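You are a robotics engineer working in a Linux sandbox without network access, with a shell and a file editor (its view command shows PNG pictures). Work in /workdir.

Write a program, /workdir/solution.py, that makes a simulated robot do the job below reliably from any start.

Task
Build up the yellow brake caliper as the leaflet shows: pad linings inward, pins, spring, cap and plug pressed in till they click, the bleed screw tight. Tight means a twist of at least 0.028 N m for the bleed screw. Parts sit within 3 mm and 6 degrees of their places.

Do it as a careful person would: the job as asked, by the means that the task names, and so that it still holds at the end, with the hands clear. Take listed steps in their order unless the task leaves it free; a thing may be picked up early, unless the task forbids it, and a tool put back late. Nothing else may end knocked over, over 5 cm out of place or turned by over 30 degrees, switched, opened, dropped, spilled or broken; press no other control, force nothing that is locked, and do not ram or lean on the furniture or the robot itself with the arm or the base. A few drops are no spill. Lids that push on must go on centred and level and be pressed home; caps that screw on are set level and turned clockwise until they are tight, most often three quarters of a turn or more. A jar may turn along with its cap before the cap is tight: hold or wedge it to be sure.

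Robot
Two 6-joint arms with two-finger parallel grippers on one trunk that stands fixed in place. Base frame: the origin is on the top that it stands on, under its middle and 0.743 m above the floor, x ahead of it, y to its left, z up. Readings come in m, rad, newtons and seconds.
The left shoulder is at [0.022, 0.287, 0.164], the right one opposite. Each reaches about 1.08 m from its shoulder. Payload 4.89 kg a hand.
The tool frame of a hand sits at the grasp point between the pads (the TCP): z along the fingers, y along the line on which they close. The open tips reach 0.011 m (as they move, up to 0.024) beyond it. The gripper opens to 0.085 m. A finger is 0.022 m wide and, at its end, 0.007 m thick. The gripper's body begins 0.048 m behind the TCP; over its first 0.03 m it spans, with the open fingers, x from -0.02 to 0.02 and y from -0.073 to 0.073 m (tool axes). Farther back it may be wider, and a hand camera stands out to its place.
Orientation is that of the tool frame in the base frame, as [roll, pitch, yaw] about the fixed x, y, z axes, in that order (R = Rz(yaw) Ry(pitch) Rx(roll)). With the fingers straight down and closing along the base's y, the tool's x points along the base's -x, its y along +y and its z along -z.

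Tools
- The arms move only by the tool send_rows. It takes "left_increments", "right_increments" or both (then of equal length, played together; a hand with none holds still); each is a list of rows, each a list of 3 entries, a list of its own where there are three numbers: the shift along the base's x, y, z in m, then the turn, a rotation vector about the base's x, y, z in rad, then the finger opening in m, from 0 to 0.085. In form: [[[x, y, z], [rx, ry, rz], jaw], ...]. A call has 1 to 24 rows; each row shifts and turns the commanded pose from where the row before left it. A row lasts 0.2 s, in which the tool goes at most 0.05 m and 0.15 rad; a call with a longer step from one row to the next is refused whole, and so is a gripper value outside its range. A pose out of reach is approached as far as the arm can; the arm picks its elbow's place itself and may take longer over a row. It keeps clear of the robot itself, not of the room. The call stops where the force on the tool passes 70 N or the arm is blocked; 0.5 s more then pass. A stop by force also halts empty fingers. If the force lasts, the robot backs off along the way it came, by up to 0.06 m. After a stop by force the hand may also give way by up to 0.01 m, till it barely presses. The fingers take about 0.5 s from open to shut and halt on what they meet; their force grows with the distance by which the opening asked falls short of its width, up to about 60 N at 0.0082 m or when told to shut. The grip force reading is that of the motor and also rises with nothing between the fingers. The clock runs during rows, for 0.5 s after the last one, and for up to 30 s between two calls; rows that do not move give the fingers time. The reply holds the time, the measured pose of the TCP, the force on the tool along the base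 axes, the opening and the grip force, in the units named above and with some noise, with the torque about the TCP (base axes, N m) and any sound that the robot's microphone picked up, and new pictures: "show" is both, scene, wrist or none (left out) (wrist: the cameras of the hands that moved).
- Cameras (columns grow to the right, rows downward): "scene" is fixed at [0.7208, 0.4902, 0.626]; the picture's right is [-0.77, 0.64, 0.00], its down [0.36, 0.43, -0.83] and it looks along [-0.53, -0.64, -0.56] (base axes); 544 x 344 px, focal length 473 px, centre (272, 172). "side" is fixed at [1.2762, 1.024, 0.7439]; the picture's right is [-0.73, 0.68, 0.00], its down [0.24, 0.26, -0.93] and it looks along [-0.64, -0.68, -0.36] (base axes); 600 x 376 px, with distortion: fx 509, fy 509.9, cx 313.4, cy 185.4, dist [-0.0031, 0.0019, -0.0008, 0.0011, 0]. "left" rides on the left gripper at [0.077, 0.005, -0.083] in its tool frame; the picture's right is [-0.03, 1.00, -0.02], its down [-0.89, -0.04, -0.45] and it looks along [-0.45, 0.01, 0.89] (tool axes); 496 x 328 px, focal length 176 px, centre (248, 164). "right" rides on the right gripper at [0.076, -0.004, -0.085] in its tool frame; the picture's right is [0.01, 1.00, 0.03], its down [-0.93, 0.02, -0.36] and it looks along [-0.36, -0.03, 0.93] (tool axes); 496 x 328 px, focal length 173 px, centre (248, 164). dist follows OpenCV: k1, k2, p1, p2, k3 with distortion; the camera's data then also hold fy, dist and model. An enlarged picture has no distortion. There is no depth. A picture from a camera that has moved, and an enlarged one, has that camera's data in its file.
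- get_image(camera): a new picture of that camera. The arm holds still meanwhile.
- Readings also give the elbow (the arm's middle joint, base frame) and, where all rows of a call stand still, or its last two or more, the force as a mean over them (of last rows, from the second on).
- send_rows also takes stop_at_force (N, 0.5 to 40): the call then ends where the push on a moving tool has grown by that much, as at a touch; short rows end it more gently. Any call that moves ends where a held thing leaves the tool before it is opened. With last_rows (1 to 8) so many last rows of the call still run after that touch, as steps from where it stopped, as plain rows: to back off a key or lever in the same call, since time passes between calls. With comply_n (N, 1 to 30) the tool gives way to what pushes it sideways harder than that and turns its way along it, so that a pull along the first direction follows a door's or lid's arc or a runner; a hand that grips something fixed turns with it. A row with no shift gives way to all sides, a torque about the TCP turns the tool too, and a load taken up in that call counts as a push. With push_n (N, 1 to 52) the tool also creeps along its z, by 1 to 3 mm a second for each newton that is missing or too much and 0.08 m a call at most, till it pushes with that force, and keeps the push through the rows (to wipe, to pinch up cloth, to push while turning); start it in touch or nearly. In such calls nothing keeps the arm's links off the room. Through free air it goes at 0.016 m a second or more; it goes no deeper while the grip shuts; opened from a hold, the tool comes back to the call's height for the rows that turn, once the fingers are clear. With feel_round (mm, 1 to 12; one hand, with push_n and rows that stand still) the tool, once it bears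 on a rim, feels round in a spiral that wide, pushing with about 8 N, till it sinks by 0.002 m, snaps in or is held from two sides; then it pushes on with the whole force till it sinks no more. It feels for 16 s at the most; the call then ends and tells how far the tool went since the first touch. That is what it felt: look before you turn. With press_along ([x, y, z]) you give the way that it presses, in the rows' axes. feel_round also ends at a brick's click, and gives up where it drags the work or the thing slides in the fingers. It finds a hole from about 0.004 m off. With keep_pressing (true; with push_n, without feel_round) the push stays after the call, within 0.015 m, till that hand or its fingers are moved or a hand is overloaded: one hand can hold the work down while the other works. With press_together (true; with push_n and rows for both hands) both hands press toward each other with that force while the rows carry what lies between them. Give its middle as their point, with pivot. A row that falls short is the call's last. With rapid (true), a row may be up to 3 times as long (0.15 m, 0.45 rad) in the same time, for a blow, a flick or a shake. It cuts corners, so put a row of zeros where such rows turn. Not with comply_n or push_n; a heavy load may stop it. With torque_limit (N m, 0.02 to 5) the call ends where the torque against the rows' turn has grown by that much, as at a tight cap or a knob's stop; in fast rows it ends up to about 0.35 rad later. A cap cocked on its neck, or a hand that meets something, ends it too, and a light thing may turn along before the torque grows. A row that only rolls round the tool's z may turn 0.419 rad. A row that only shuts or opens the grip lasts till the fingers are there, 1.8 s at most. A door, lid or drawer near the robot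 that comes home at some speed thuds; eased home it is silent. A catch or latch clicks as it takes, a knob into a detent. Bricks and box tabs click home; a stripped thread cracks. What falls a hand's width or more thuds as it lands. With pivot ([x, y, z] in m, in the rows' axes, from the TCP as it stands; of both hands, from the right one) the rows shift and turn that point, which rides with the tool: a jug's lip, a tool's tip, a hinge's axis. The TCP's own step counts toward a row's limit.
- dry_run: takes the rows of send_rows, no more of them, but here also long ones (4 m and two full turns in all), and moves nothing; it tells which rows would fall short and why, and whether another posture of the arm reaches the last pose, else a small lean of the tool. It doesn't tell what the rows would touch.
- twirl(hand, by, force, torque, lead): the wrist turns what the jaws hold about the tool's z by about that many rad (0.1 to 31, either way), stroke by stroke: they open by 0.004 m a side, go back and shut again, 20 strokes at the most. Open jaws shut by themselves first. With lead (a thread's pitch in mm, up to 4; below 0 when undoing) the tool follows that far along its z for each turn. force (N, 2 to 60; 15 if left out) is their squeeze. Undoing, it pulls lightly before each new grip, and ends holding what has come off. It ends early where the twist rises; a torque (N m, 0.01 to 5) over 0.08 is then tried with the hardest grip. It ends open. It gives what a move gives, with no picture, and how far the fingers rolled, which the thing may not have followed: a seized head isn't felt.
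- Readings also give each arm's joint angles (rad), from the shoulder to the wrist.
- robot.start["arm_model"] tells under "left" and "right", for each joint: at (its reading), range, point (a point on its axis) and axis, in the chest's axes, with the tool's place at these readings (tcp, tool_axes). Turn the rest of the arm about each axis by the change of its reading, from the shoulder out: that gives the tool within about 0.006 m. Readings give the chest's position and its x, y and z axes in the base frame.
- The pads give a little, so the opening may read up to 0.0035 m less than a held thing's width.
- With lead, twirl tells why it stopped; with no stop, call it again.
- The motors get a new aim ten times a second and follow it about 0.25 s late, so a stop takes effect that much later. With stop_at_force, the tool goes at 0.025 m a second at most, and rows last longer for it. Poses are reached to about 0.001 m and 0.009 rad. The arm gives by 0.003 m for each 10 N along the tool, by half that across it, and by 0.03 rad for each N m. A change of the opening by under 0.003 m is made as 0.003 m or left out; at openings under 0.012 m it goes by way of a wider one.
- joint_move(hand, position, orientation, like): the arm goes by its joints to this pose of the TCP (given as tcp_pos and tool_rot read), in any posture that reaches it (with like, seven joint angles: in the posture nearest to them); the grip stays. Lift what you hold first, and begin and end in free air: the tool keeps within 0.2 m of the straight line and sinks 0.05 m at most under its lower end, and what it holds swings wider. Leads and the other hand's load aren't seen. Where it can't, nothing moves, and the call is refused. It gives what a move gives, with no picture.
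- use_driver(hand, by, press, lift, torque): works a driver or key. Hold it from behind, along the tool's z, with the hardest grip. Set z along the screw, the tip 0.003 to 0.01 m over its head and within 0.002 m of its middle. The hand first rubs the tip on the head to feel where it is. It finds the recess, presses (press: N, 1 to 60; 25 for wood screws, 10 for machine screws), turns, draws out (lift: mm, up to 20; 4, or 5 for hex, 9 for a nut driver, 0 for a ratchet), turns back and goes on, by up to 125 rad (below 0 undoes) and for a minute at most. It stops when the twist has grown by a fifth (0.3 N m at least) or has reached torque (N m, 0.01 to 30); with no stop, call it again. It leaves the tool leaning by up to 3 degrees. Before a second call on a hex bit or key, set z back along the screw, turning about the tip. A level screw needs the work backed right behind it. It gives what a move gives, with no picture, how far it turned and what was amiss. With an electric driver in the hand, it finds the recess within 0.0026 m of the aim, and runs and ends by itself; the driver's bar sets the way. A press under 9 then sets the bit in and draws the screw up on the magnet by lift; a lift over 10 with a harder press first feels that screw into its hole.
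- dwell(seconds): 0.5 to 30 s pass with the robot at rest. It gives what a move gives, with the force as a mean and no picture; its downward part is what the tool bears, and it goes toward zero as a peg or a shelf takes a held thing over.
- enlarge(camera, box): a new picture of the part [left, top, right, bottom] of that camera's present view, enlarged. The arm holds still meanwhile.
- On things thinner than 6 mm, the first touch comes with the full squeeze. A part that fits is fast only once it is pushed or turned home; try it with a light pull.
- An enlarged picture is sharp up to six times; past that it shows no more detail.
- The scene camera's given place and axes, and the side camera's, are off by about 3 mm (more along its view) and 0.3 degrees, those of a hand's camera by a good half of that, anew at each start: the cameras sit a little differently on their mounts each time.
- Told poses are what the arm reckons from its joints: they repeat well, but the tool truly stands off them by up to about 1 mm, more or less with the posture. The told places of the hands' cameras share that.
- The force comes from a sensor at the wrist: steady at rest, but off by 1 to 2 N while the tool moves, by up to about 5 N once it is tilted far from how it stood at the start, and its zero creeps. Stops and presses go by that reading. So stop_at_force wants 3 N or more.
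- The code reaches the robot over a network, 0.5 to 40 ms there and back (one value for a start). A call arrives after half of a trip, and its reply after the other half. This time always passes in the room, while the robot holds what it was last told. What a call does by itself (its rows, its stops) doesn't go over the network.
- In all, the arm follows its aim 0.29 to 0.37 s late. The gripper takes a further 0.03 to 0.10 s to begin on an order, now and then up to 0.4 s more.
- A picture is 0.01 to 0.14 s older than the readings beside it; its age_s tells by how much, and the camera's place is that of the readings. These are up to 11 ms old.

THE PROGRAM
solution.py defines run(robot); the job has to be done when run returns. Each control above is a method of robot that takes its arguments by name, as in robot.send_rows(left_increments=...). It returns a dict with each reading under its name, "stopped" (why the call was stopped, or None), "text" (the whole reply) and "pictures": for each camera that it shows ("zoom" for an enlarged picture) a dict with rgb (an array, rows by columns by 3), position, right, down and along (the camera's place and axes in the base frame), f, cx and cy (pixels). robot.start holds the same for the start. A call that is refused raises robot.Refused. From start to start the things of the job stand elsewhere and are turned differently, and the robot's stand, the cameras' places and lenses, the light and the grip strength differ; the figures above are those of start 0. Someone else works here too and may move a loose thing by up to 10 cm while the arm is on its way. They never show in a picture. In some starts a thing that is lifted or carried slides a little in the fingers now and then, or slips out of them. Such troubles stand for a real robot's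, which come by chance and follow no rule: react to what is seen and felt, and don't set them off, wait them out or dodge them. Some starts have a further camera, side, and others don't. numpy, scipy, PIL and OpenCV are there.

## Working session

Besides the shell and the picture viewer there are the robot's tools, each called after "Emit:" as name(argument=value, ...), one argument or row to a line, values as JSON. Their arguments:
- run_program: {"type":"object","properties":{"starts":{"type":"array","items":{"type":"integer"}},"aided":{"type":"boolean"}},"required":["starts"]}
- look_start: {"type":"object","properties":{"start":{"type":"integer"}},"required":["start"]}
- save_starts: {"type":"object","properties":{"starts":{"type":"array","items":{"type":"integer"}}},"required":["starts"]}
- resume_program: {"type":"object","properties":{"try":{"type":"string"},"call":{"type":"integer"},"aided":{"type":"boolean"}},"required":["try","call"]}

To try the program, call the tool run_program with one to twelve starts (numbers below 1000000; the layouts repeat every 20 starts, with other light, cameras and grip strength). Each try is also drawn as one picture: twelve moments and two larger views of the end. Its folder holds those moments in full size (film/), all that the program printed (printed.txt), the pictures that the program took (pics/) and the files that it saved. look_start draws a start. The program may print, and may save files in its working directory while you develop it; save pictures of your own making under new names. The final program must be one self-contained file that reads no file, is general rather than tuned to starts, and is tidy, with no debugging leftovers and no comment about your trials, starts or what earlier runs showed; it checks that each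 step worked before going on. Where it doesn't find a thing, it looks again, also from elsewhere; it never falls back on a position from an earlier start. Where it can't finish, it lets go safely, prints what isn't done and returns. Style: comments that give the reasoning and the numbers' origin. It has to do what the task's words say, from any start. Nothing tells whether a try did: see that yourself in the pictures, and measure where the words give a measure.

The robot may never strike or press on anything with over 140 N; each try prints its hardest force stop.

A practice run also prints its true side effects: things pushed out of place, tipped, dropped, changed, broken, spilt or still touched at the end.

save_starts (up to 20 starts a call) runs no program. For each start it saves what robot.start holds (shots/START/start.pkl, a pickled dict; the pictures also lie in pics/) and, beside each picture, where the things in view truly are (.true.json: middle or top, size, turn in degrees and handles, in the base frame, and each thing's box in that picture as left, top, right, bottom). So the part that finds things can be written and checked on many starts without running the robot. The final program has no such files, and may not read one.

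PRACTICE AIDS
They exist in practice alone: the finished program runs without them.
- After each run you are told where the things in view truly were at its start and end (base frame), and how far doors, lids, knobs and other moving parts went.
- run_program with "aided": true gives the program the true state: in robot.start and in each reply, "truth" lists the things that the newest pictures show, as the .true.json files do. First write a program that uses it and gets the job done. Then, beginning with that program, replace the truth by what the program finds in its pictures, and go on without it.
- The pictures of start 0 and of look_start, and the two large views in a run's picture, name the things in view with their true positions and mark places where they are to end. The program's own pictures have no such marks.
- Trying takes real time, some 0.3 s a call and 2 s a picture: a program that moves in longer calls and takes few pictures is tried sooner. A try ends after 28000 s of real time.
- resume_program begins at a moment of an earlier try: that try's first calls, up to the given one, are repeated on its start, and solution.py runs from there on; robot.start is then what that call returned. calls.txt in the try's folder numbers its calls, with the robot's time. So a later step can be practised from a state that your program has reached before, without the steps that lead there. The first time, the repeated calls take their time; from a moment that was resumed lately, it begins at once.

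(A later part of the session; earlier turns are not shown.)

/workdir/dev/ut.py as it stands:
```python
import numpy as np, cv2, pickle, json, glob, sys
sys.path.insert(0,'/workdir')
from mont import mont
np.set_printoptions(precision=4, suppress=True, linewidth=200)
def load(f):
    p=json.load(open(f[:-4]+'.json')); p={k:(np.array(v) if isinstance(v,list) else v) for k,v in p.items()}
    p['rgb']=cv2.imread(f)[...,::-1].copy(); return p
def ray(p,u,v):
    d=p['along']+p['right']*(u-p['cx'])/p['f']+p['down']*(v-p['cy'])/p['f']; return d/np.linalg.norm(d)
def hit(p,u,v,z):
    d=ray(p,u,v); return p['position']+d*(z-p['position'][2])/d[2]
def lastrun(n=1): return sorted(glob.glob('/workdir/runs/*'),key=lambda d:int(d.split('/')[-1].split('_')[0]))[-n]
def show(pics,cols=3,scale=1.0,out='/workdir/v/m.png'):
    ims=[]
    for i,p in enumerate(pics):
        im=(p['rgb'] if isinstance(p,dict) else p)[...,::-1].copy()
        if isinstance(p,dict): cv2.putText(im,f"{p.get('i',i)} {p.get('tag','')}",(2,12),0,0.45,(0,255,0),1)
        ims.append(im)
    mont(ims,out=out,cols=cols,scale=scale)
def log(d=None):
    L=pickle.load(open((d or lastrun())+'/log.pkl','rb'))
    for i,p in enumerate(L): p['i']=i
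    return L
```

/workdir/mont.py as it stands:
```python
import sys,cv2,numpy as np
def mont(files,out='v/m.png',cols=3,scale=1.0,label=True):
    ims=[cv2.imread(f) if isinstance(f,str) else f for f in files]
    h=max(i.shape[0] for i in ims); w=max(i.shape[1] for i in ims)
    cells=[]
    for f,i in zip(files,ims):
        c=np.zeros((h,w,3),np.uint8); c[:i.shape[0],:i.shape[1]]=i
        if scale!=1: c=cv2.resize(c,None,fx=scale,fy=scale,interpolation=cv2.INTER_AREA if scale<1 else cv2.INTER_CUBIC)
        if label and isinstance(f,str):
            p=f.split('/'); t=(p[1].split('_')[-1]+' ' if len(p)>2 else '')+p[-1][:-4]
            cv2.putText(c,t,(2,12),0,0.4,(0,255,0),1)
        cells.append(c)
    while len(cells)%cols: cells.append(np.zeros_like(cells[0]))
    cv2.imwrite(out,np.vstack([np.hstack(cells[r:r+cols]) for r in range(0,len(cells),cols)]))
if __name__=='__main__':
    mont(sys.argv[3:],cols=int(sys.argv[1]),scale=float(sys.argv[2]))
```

```bash
cd /workdir/dev; python3 -c "
from ut import *
L=log(); print(len(L)); show(L[:18],cols=4)
"; head -c 5000 $(ls -d ../runs/* | tail -1)/printed.txt
```

```text
50
cal180 t 6.3 p [ 0.4298 -0.1496  0.1867] rot [-3.141, 0.12, 3.14] F [0.3, -0.3, -0.2] T [0.05, 0.03, 0.01] gap 0.0853 gf 0.1 stop None {}
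[ 0.4308 -0.1498  0.1866] [0.358, -0.089, 0.0, 2.114, 2.136, 1.613, 0.356]
cal225 t 8.9 p [ 0.4425 -0.1739  0.1867] rot [3.136, 0.126, -2.356] F [0.1, -0.4, -0.1] T [0.07, 0.01, 0.0] gap 0.0853 gf 0.0 stop None {}
[ 0.4424 -0.1742  0.1866] [0.234, -0.115, 0.0, 2.135, 2.124, 1.501, -0.55]
cal270 t 11.5 p [ 0.4679 -0.1832  0.1871] rot [3.141, 0.122, -1.569] F [-0.5, -0.6, 0.1] T [0.08, -0.06, 0.0] gap 0.0853 gf 0.1 stop None {}
[ 0.4678 -0.1832  0.1866] [0.173, -0.045, 0.0, 2.046, 2.023, 1.45, -1.4]
cal315 t 14.1 p [ 0.4918 -0.1723  0.186 ] rot [-3.138, 0.123, -0.784] F [-0.4, -0.7, 0.3] T [0.08, -0.07, -0.01] gap 0.0853 gf 0.0 stop None {}
[ 0.4922 -0.1716  0.1866] [0.195, 0.066, 0.0, 1.911, 1.911, 1.468, -2.164]
cal360 t 16.7 p [ 0.5015 -0.1449  0.187 ] rot [-3.14, 0.122, -0.003] F [-0.6, -0.3, 0.1] T [0.04, -0.09, 0.01] gap 0.0853 gf 0.0 stop None {}
[ 0.5012 -0.1462  0.1866] [0.279, 0.154, 0.0, 1.796, 1.833, 1.534, -2.861]
front t 19.1 p [ 0.5812 -0.1473  0.1454] rot [-3.14, 0.733, -0.002] F [-3.5, -0.3, 1.5] T [-0.02, -0.48, -0.01] gap 0.0853 gf 0.0 stop None {'the right upper arm leant on something, up to 4 N': ''}
[ 0.5822 -0.1462  0.1459] [0.195, 0.686, 0.0, 1.145, 1.11, 1.436, -2.993]
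top t 21.8 p [ 0.391  -0.146   0.1885] rot [3.139, -0.003, 0.0] F [-0.3, -0.4, 0.2] T [0.07, -0.05, 0.01] gap 0.0853 gf 0.0 stop None {}
[ 0.3905 -0.1462  0.1889] [0.377, -0.12, 0.0, 2.1, 1.979, 1.576, -2.765]
cal270 t 25.7 p [ 0.4677 -0.1876  0.1961] rot [-3.142, 0.124, -1.572] F [-0.3, -0.3, -0.2] T [0.06, -0.03, 0.01] gap 0.0853 gf 0.0 stop None {}
[ 0.4678 -0.1882  0.1952] [0.162, -0.059, 0.0, 2.033, 1.993, 1.449, -1.405]
side t 27.9 p [ 0.4679 -0.2456  0.1647] rot [-3.14, 0.56, -1.569] F [0.2, -1.2, 0.8] T [0.11, 0.03, 0.01] gap 0.0853 gf 0.3 stop None {}
[ 0.4678 -0.2458  0.1646] [-0.22, -0.11, 0.0, 2.225, 1.981, 1.026, -1.829]
top270 t 30.3 p [ 0.4673 -0.0725  0.218 ] rot [3.14, -0.003, -1.573] F [-0.5, -0.4, 0.3] T [0.07, -0.08, 0.0] gap 0.0853 gf 0.0 stop None {}
[ 0.4678 -0.0725  0.2189] [0.454, 0.113, 0.0, 1.785, 1.895, 1.573, -1.115]
top t 34.1 p [ 0.5422 -0.1498  0.19  ] rot [3.136, 0.003, -3.136] F [-0.6, -0.5, 0.0] T [0.07, -0.08, 0.01] gap 0.0853 gf 0.1 stop None {}
[ 0.5415 -0.1498  0.1889] [0.265, 0.173, 0.0, 1.792, 1.972, 1.567, 0.26]
cal135 t 36.7 p [ 0.44   -0.1246  0.1862] rot [-3.14, 0.119, 2.358] F [0.7, 0.1, 0.0] T [0.0, 0.1, 0.01] gap 0.0853 gf 0.0 stop None {}
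[ 0.4398 -0.1244  0.1866] [0.436, 0.012, 0.0, 1.997, 2.047, 1.682, 1.218]
cal90 t 39.3 p [ 0.4639 -0.1125  0.1867] rot [-3.142, 0.122, 1.566] F [-0.7, 0.1, 0.2] T [-0.01, -0.1, 0.04] gap 0.0853 gf 0.0 stop None {}
[ 0.4642 -0.1128  0.1866] [0.438, 0.115, 0.0, 1.861, 1.922, 1.682, 2.018]
cal45 t 41.9 p [ 0.4895 -0.1218  0.1865] rot [3.14, 0.124, 0.791] F [-0.6, -0.2, -0.3] T [0.02, -0.08, 0.02] gap 0.0853 gf 0.1 stop None {}
[ 0.4896 -0.1218  0.1866] [0.372, 0.171, 0.0, 1.778, 1.838, 1.621, 2.726]
rack127 t 48.8 p [ 0.4698 -0.4365  0.1789] rot [3.136, 0.002, 2.215] F [-0.2, -0.4, -0.1] T [0.07, -0.04, 0.01] gap 0.0853 gf 0.0 stop None {}
[ 0.47   -0.4364  0.1789] [-0.375, -0.166, 0.0, 2.164, 2.002, 1.567, 0.552]
rack127 t 50.8 p [ 0.4032 -0.3474  0.1567] rot [-3.14, 0.206, 2.22] F [0.9, -0.1, -0.4] T [0.02, 0.1, -0.01] gap 0.0853 gf 0.1 stop None {}
[ 0.4032 -0.3478  0.1566] [-0.07, -0.333, 0.0, 2.398, 2.197, 1.726, 0.84]
rack217 t 54.6 p [ 0.4068 -0.3915  0.1591] rot [-3.142, 0.125, -2.498] F [0.0, 0.0, -0.4] T [0.03, -0.01, 0.01] gap 0.0853 gf 0.0 stop None {}
[ 0.407  -0.3916  0.1592] [-0.396, -0.391, 0.0, 2.393, 2.066, 1.463, -1.035]
rack307 t 58.4 p [ 0.4424 -0.3943  0.159 ] rot [-3.136, 0.121, -0.921] F [-0.5, -0.8, 0.1] T [0.11, -0.08, -0.02] gap 0.0853 gf 0.1 stop None {}
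[ 0.4426 -0.394   0.1592] [-0.339, -0.178, 0.0, 2.206, 1.93, 1.501, -2.56]
rack307 t 60.6 p [ 0.4771 -0.439   0.1304] rot [3.14, 0.644, -0.93] F [-1.8, -2.0, 1.2] T [0.14, -0.23, -0.21] gap 0.0853 gf 0.1 stop None {}
[ 0.4765 -0.4389  0.1307] [-0.522, 0.201, 0.0, 1.904, 1.501, 1.332, -2.808]
rack307 t 62.8 p [ 0.4419 -0.3945  0.1598] rot [3.14, 0.122, -0.925] F [-0.2, -1.0, -0.2] T [0.14, -0.02, -0.01] gap 0.0853 gf 0.0 stop None {}
[ 0.4426 -0.394   0.1592] [-0.335, -0.176, 0.0, 2.203, 1.922, 1.504, -2.557]
rack397 t 65.4 p [ 0.4508 -0.3724  0.1564] rot [3.093, 0.196, -0.288] F [-1.2, -0.3, -0.1] T [0.04, -0.16, 0.01] gap 0.0853 gf 0.1 stop None {}
[ 0.4612 -0.3462  0.153 ] [-0.204, -0.066, 0.0, 2.098, 1.833, 1.602, -3.06]
spring293 t 70.4 p [ 0.3478 -0.1887  0.157 ] rot [-3.138, 0.0, -1.168] F [-0.2, -0.8, -0.1] T [0.11, -0.03, 0.02] gap 0.0853 gf 0.0 stop None {}
[ 0.3482 -0.1888  0.1569] [0.305, -0.253, 0.0, 2.292, 2.04, 1.571, -1.669]
spring203 t 74.2 p [ 0.4459 -0.2308  0.1571] rot [3.141, 0.002, -2.742] F [-0.4, -0.6, 0.0] T [0.07, -0.06, 0.01] gap 0.0853 gf 0.2 stop None {}
[ 0.4462 -0.2312  0.1569] [0.138, -0.084, 0.0,
```

View /workdir/v/m.png

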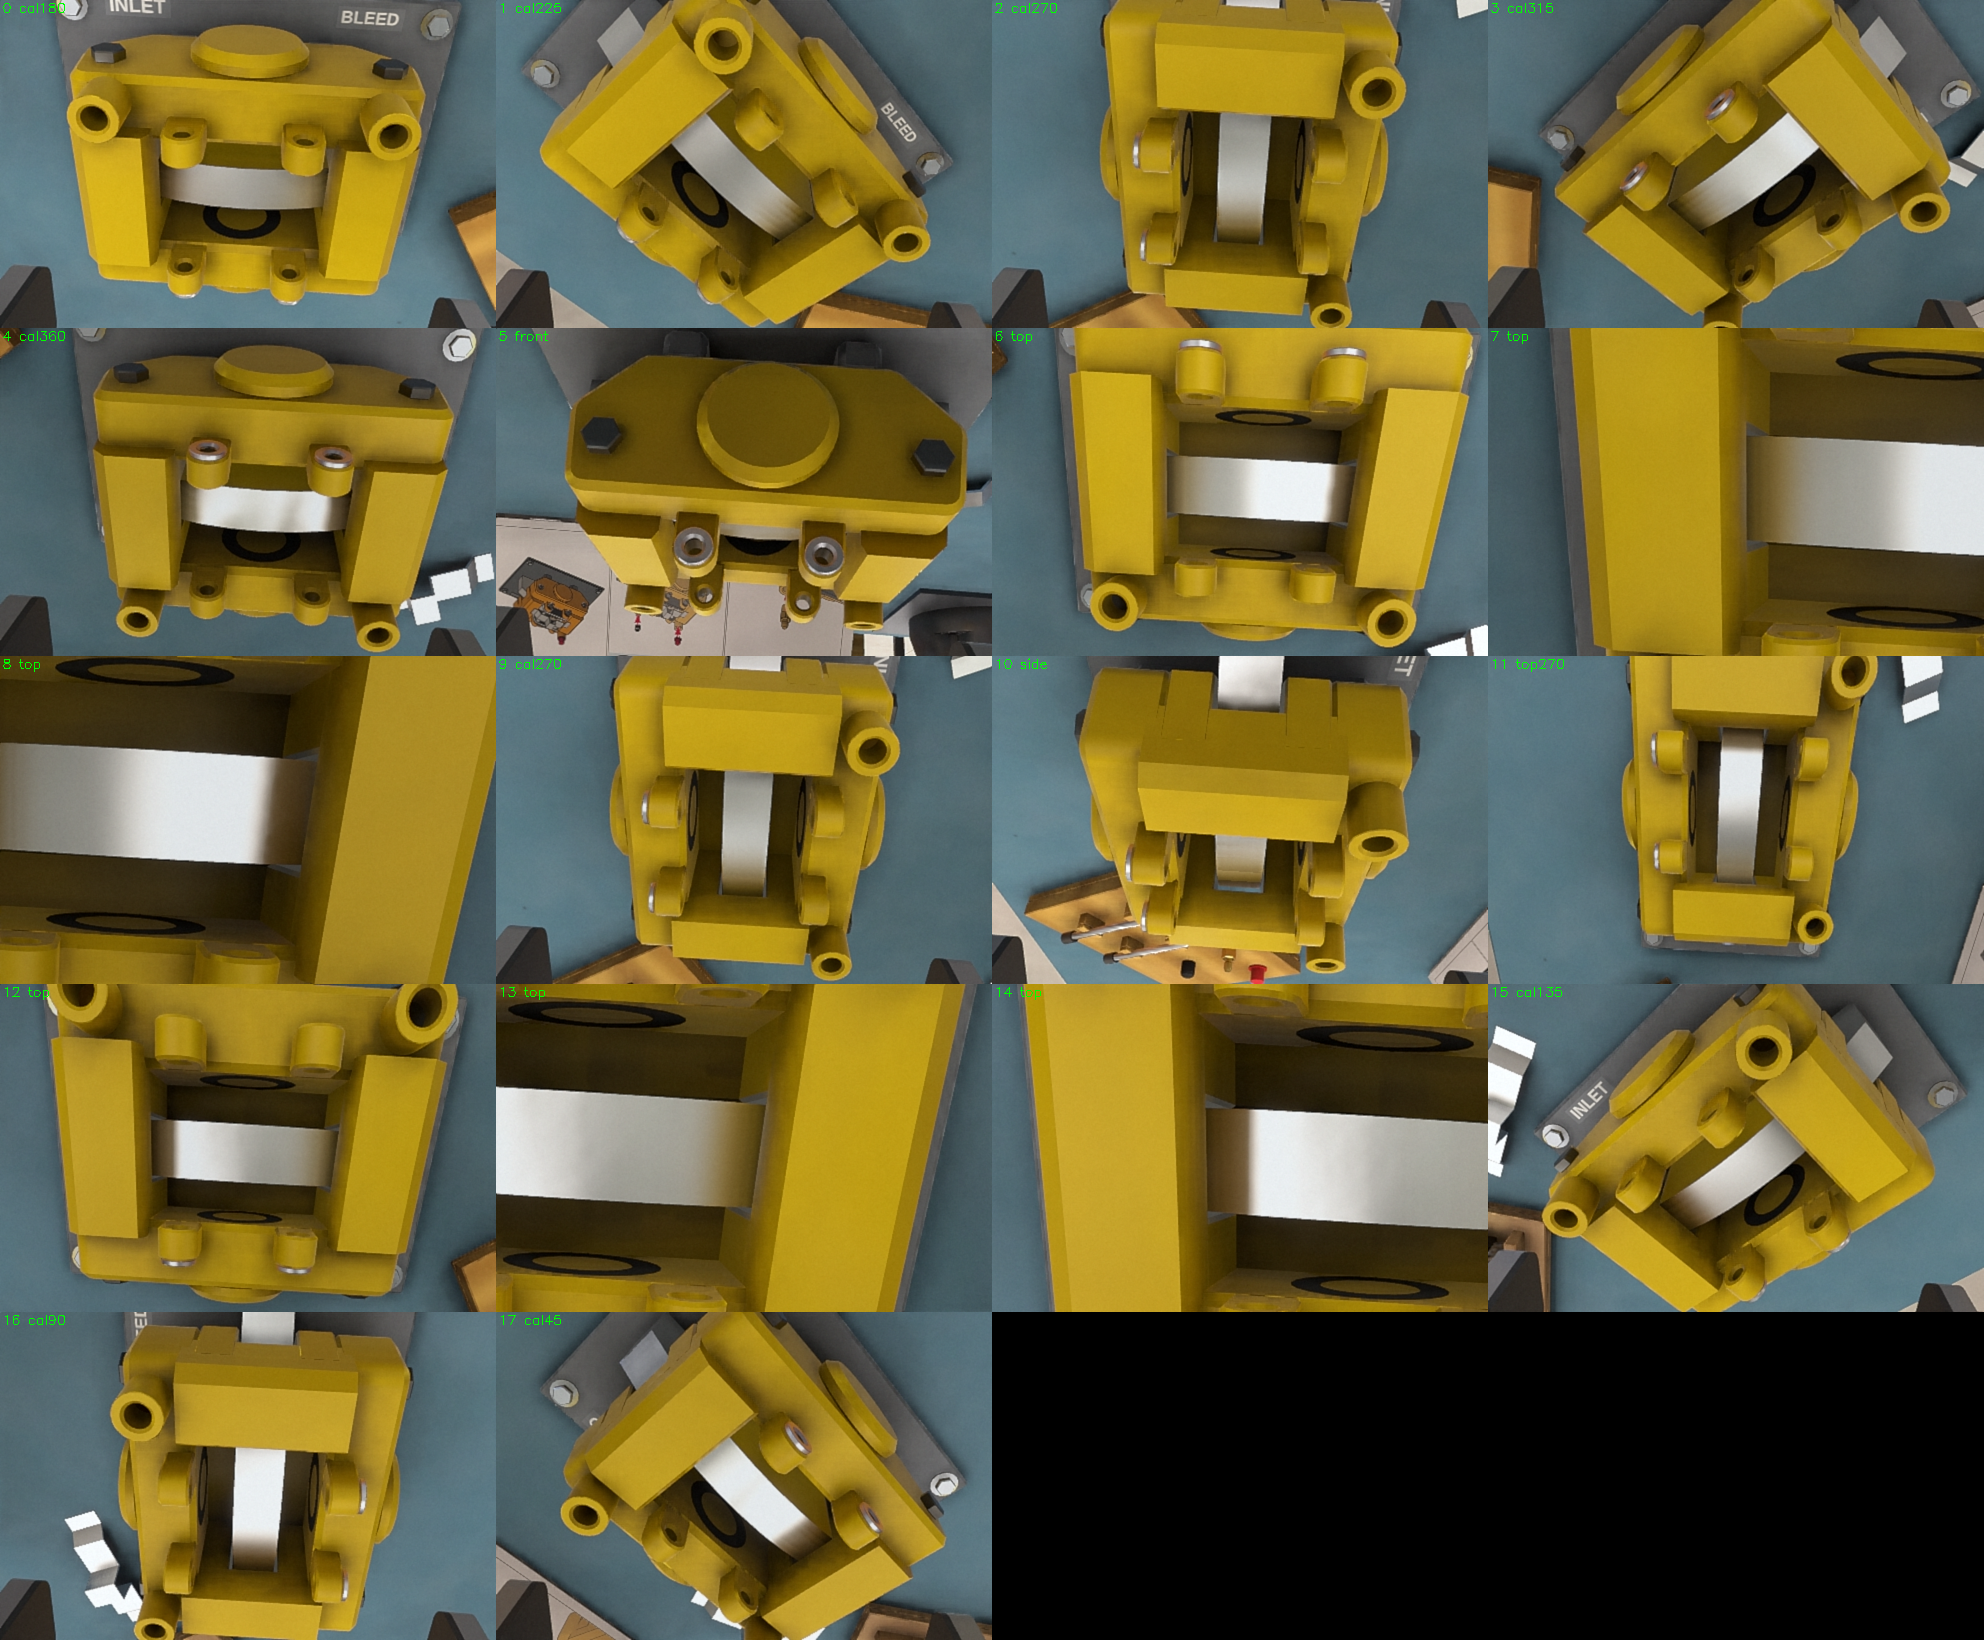

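```bash
cd /workdir/dev; python3 -c "
from ut import *
L=log(); show([L[i] for i in (18,19,20,21,23,26,27,28,29,31,32,33,35,36,38,39,46,47,48,49)],cols=4)
"
```

```text
(no output)
```

View /workdir/v/m.png

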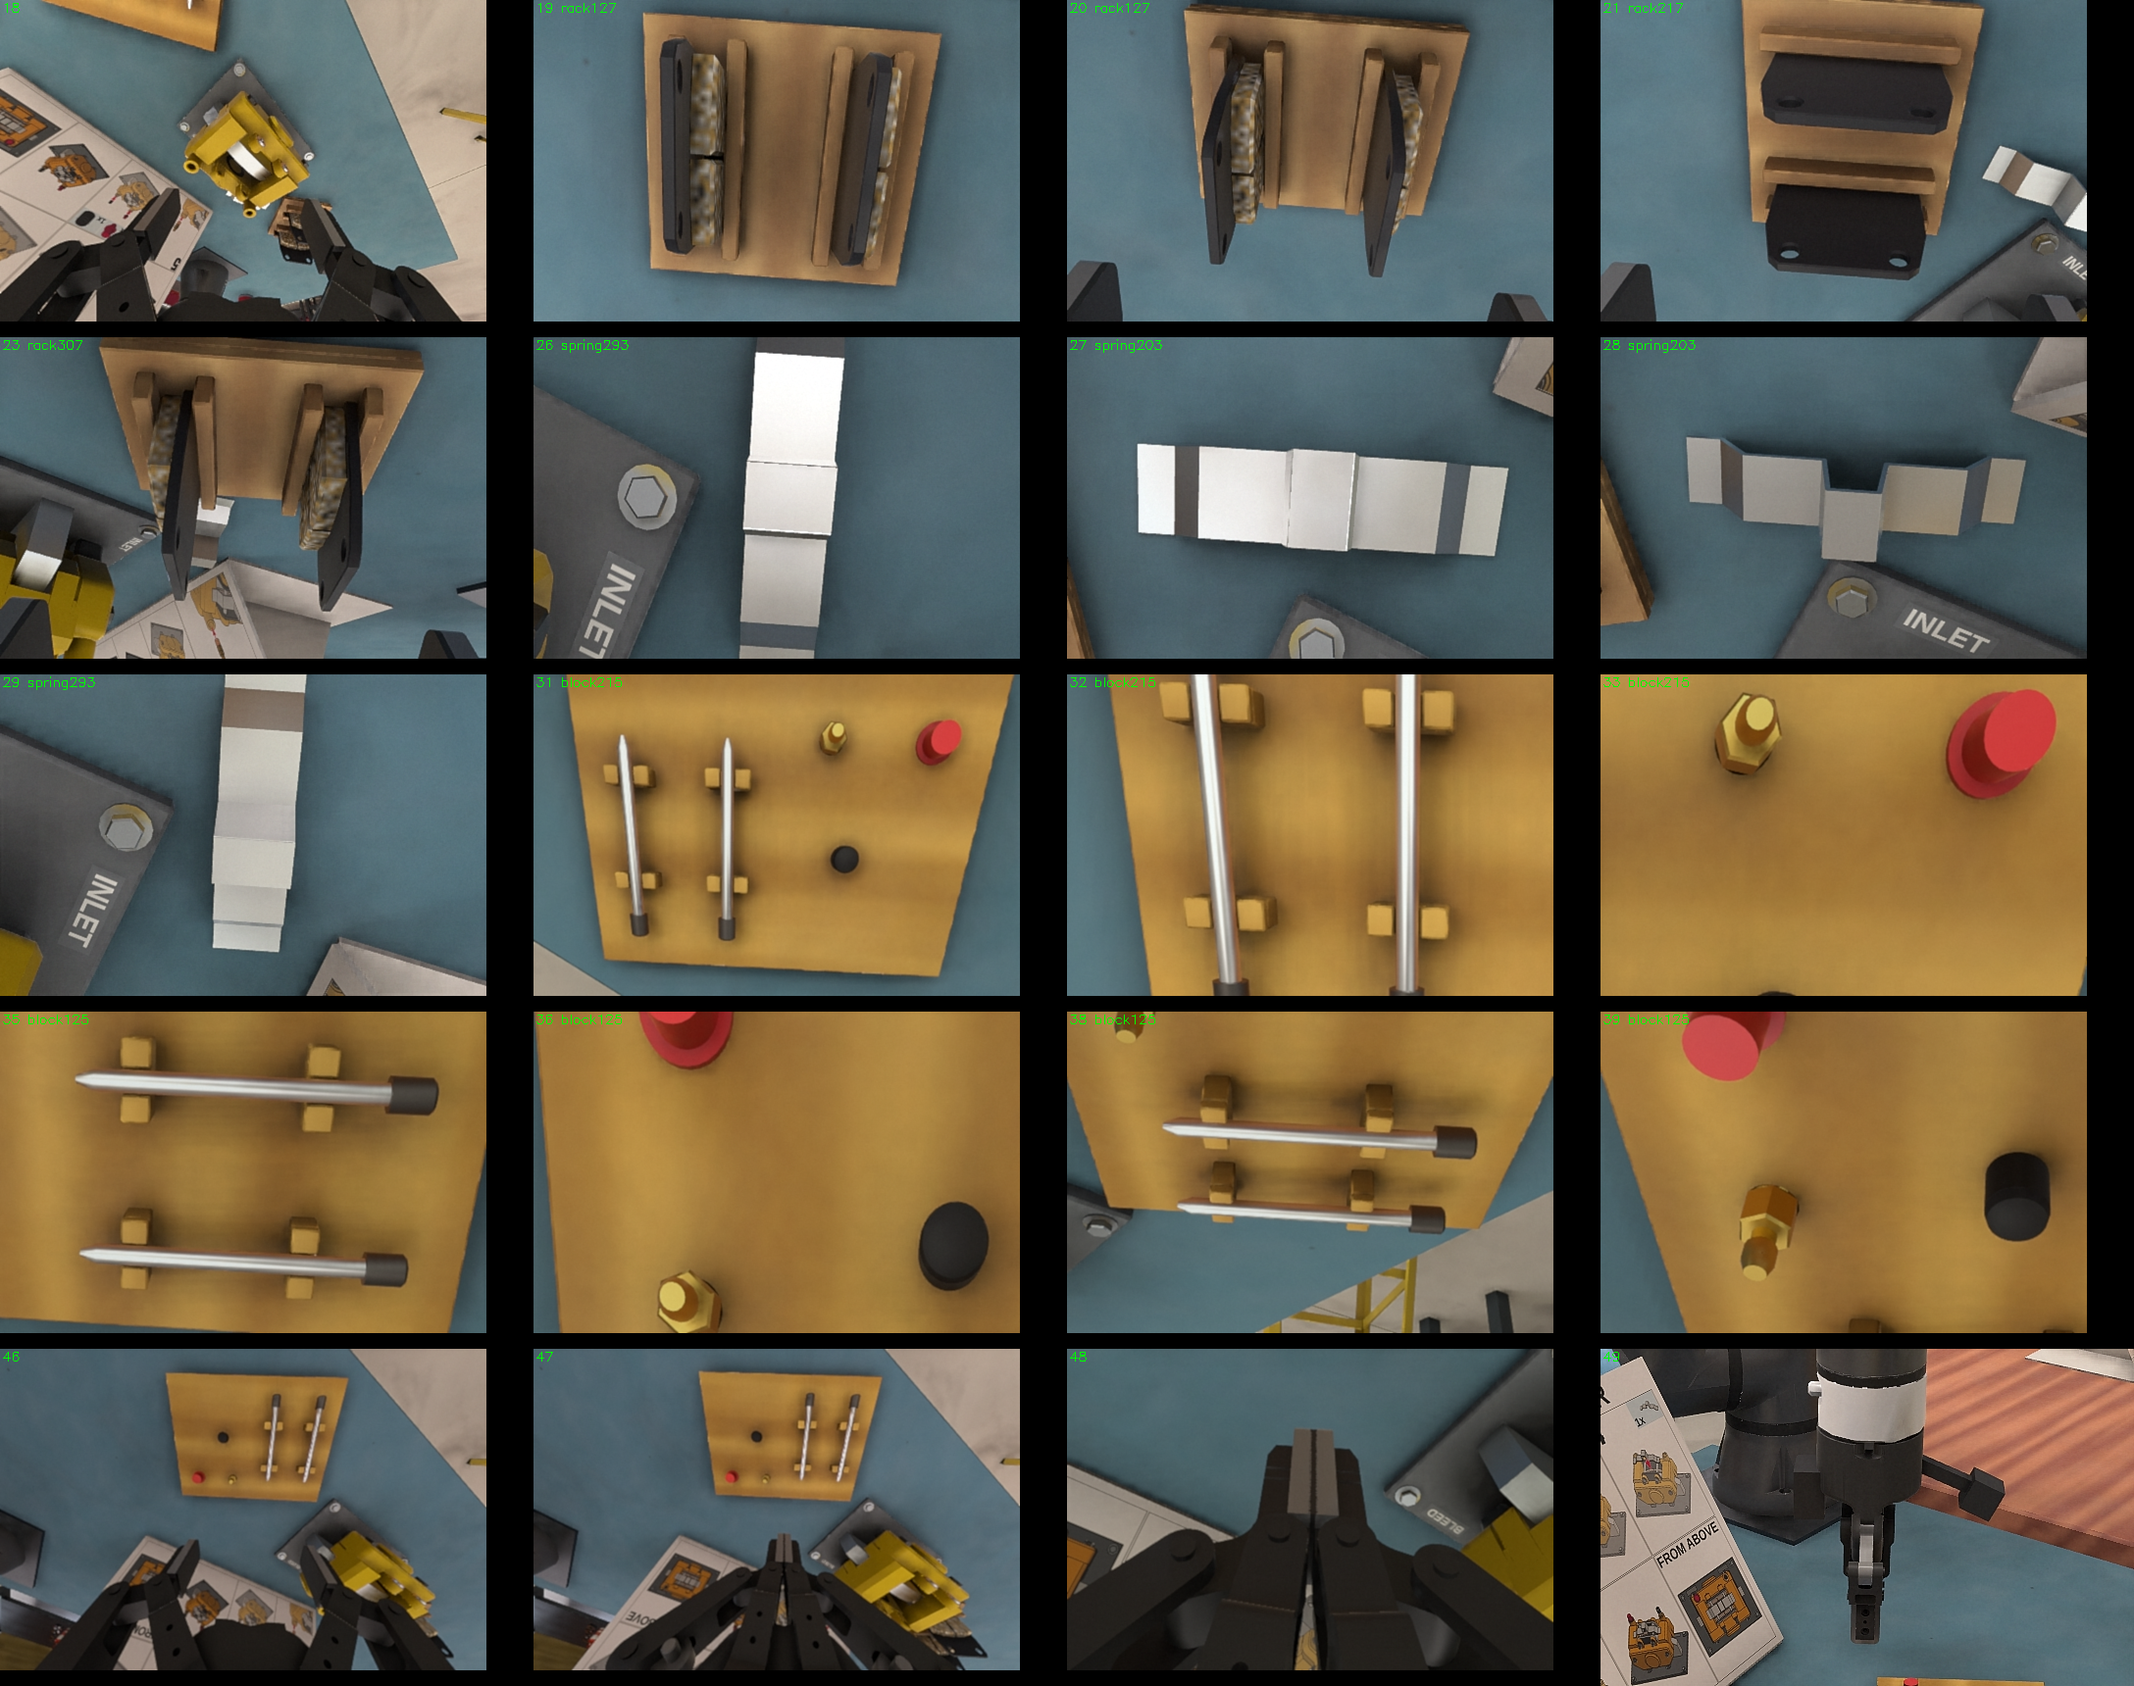

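```bash
cd /workdir/dev; cp ../runs/005_start2/log.pkl survey2.pkl; cat > tri.py <<'EOF'
from ut import *
from scipy.optimize import least_squares
from scipy.spatial.transform import Rotation as Rot
def camof(p,m):
    C=np.stack([p['right'],p['down'],p['along']],1)
    return p['position']+C@m[:3], C@Rot.from_rotvec(m[3:]).as_matrix()
def proj(p,m,X):
    c,C=camof(p,m); q=(X-c)@C
    return np.stack([p['cx']+p['f']*q[...,0]/q[...,2],p['cy']+p['f']*q[...,1]/q[...,2]],-1)
def bundle(L,obs,x0,m0=None):
    names=list(obs)
    def res(x):
        m=x[:6] if m0 is None else m0; r=[x[:3]/0.003,x[3:6]/0.004]
        for i,n in enumerate(names):
            for k,uv in obs[n].items(): r.append(proj(L[k],m,x[6+3*i:9+3*i])-uv)
        return np.concatenate(r)
    s=least_squares(res,np.r_[np.zeros(6),np.tile(x0,len(names))],loss='soft_l1',x_scale=0.001)
    print('mount',s.x[:6],'rms',np.sqrt(np.mean(s.fun**2)))
    return s.x[:6],{n:s.x[6+3*i:9+3*i] for i,n in enumerate(names)}
if __name__=='__main__':
    L=pickle.load(open('survey2.pkl','rb'))
    obs={'inlet':{0:(93,116),4:(378,307),6:(395,293),1:(227,44),2:(385,90),3:(437,210),15:(77,233),16:(153,317),9:(377,93),10:(388,187)},
    'bleed':{0:(393,135),4:(138,292),6:(122,277),1:(410,241),2:(338,315),15:(276,66),16:(138,102),9:(335,308),17:(89,202),11:(326,270)},
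    'bB_fo':{6:(89,45),4:(101,129),0:(380,280),17:(274,46)},'bB_fi':{6:(158,47),4:(163,131),0:(338,278)},'bB_bi':{6:(162,246),4:(168,262),0:(355,152),17:(133,194)},
    'bI_fi':{6:(396,62),4:(376,143),0:(141,265),2:(167,110)},'bI_bi':{6:(375,259),4:(354,273),0:(135,140),2:(341,118)},'bI_fo':{6:(468,65),4:(439,146),0:(100,262),2:(164,51)},
    'washB':{5:(198,221),4:(208,122),3:(145,173),17:(302,125)},'washI':{5:(328,229),4:(331,130),3:(232,102),17:(373,206)},
    'backB':{0:(305,141),1:(344,186),15:(226,128)},'backI':{0:(181,134),1:(269,109),15:(146,192)},
    'boltB':{5:(105,107),4:(131,41)},'boltI':{5:(437,129),4:(418,56)},
    'plBI':{0:(68,8),15:(66,152)},'plBB':{0:(437,24),1:(436,164)},'plFI':{1:(48,74),3:(469,93),4:(460,18),17:(448,172)},'plFB':{3:(72,138),17:(68,80),15:(456,112)}}
    del obs['bB_fo'][17]
    m,P=bundle(L,obs,[0.47,-0.15,0.06])
    d=P['bleed']-P['inlet']; yaw=np.arctan2(d[1],d[0]); c=np.mean([P[k] for k in P if k.startswith('pl')],0); c[2]=-0.005
    print(c,np.degrees(yaw)); R=Rot.from_rotvec([0,0,yaw]).as_matrix()
    for k in P: print(k,((P[k]-c)@R*1000).round(1))
EOF
python3 tri.py
```

```text
mount [-0.003   0.0008 -0.0022  0.001   0.0002 -0.004 ] rms 26.356538166396
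[ 0.4526 -0.1538 -0.005 ] 91.00539187507773
inlet [-53.1  28.8 102.1]
bleed [ 54.5  28.8 102.2]
bB_fo [ 64.8 -47.   94.2]
bB_fi [ 41.4 -47.6  94.3]
bB_bi [42.8 17.3 94.7]
bI_fi [-38.7 -47.5  94. ]
bI_bi [-41.   16.5  95.6]
bI_fo [-62.  -47.8  94.1]
washB [ 23.9 -54.8  98.4]
washI [-22.  -54.1  97.7]
backB [23.2 20.5 93.7]
backI [-23.3  20.3  91.6]
boltB [ 58.6 -72.6  65.5]
boltI [-56.4 -73.2  65.3]
plBI [-90.8  44.5  13.2]
plBB [89.1 47.3 14.6]
plFI [-88.9 -76.3  12.6]
plFB [ 90.6 -15.4 117.4]
```

```bash
cd /workdir/dev; python3 - <<'EOF'
import re
s=open('tri.py').read()
i=s.index("'plBI'"); j=s.index("\n",i)
s=s[:i]+"'plBI':{0:(68,8),15:(66,152),3:(469,93)},'plBB':{0:(437,24),1:(436,164),17:(68,80)},'plFI':{1:(48,74),4:(460,18),17:(448,172)},'plFB':{3:(72,138),15:(456,112)}}"+s[j:]
open('tri.py','w').write(s)
EOF
python3 tri.py
```

```text
mount [-0.0033  0.0011 -0.0023  0.0021  0.0014 -0.0033] rms 1.9641862693841317
[ 0.4682 -0.1528 -0.005 ] 90.99789831704142
inlet [-53.8  44.4 102.2]
bleed [ 53.8  44.4 102.2]
bB_fo [ 64.2 -31.4  94.3]
bB_fi [ 40.8 -32.   94.3]
bB_bi [42.2 32.9 94.7]
bI_fi [-39.4 -31.9  94. ]
bI_bi [-41.6  32.1  95.6]
bI_fo [-62.7 -32.2  94.1]
washB [ 23.3 -39.2  98.4]
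washI [-22.6 -38.5  97.8]
backB [22.5 36.1 93.7]
backI [-24.   35.9  91.6]
boltB [ 58.  -57.   65.5]
boltI [-57.  -57.6  65.4]
plBI [-90.7  60.2  13.9]
plBB [90.4 61.9 10.5]
plFI [-89.7 -61.2  12. ]
plFB [ 90.  -60.9  13.3]
```

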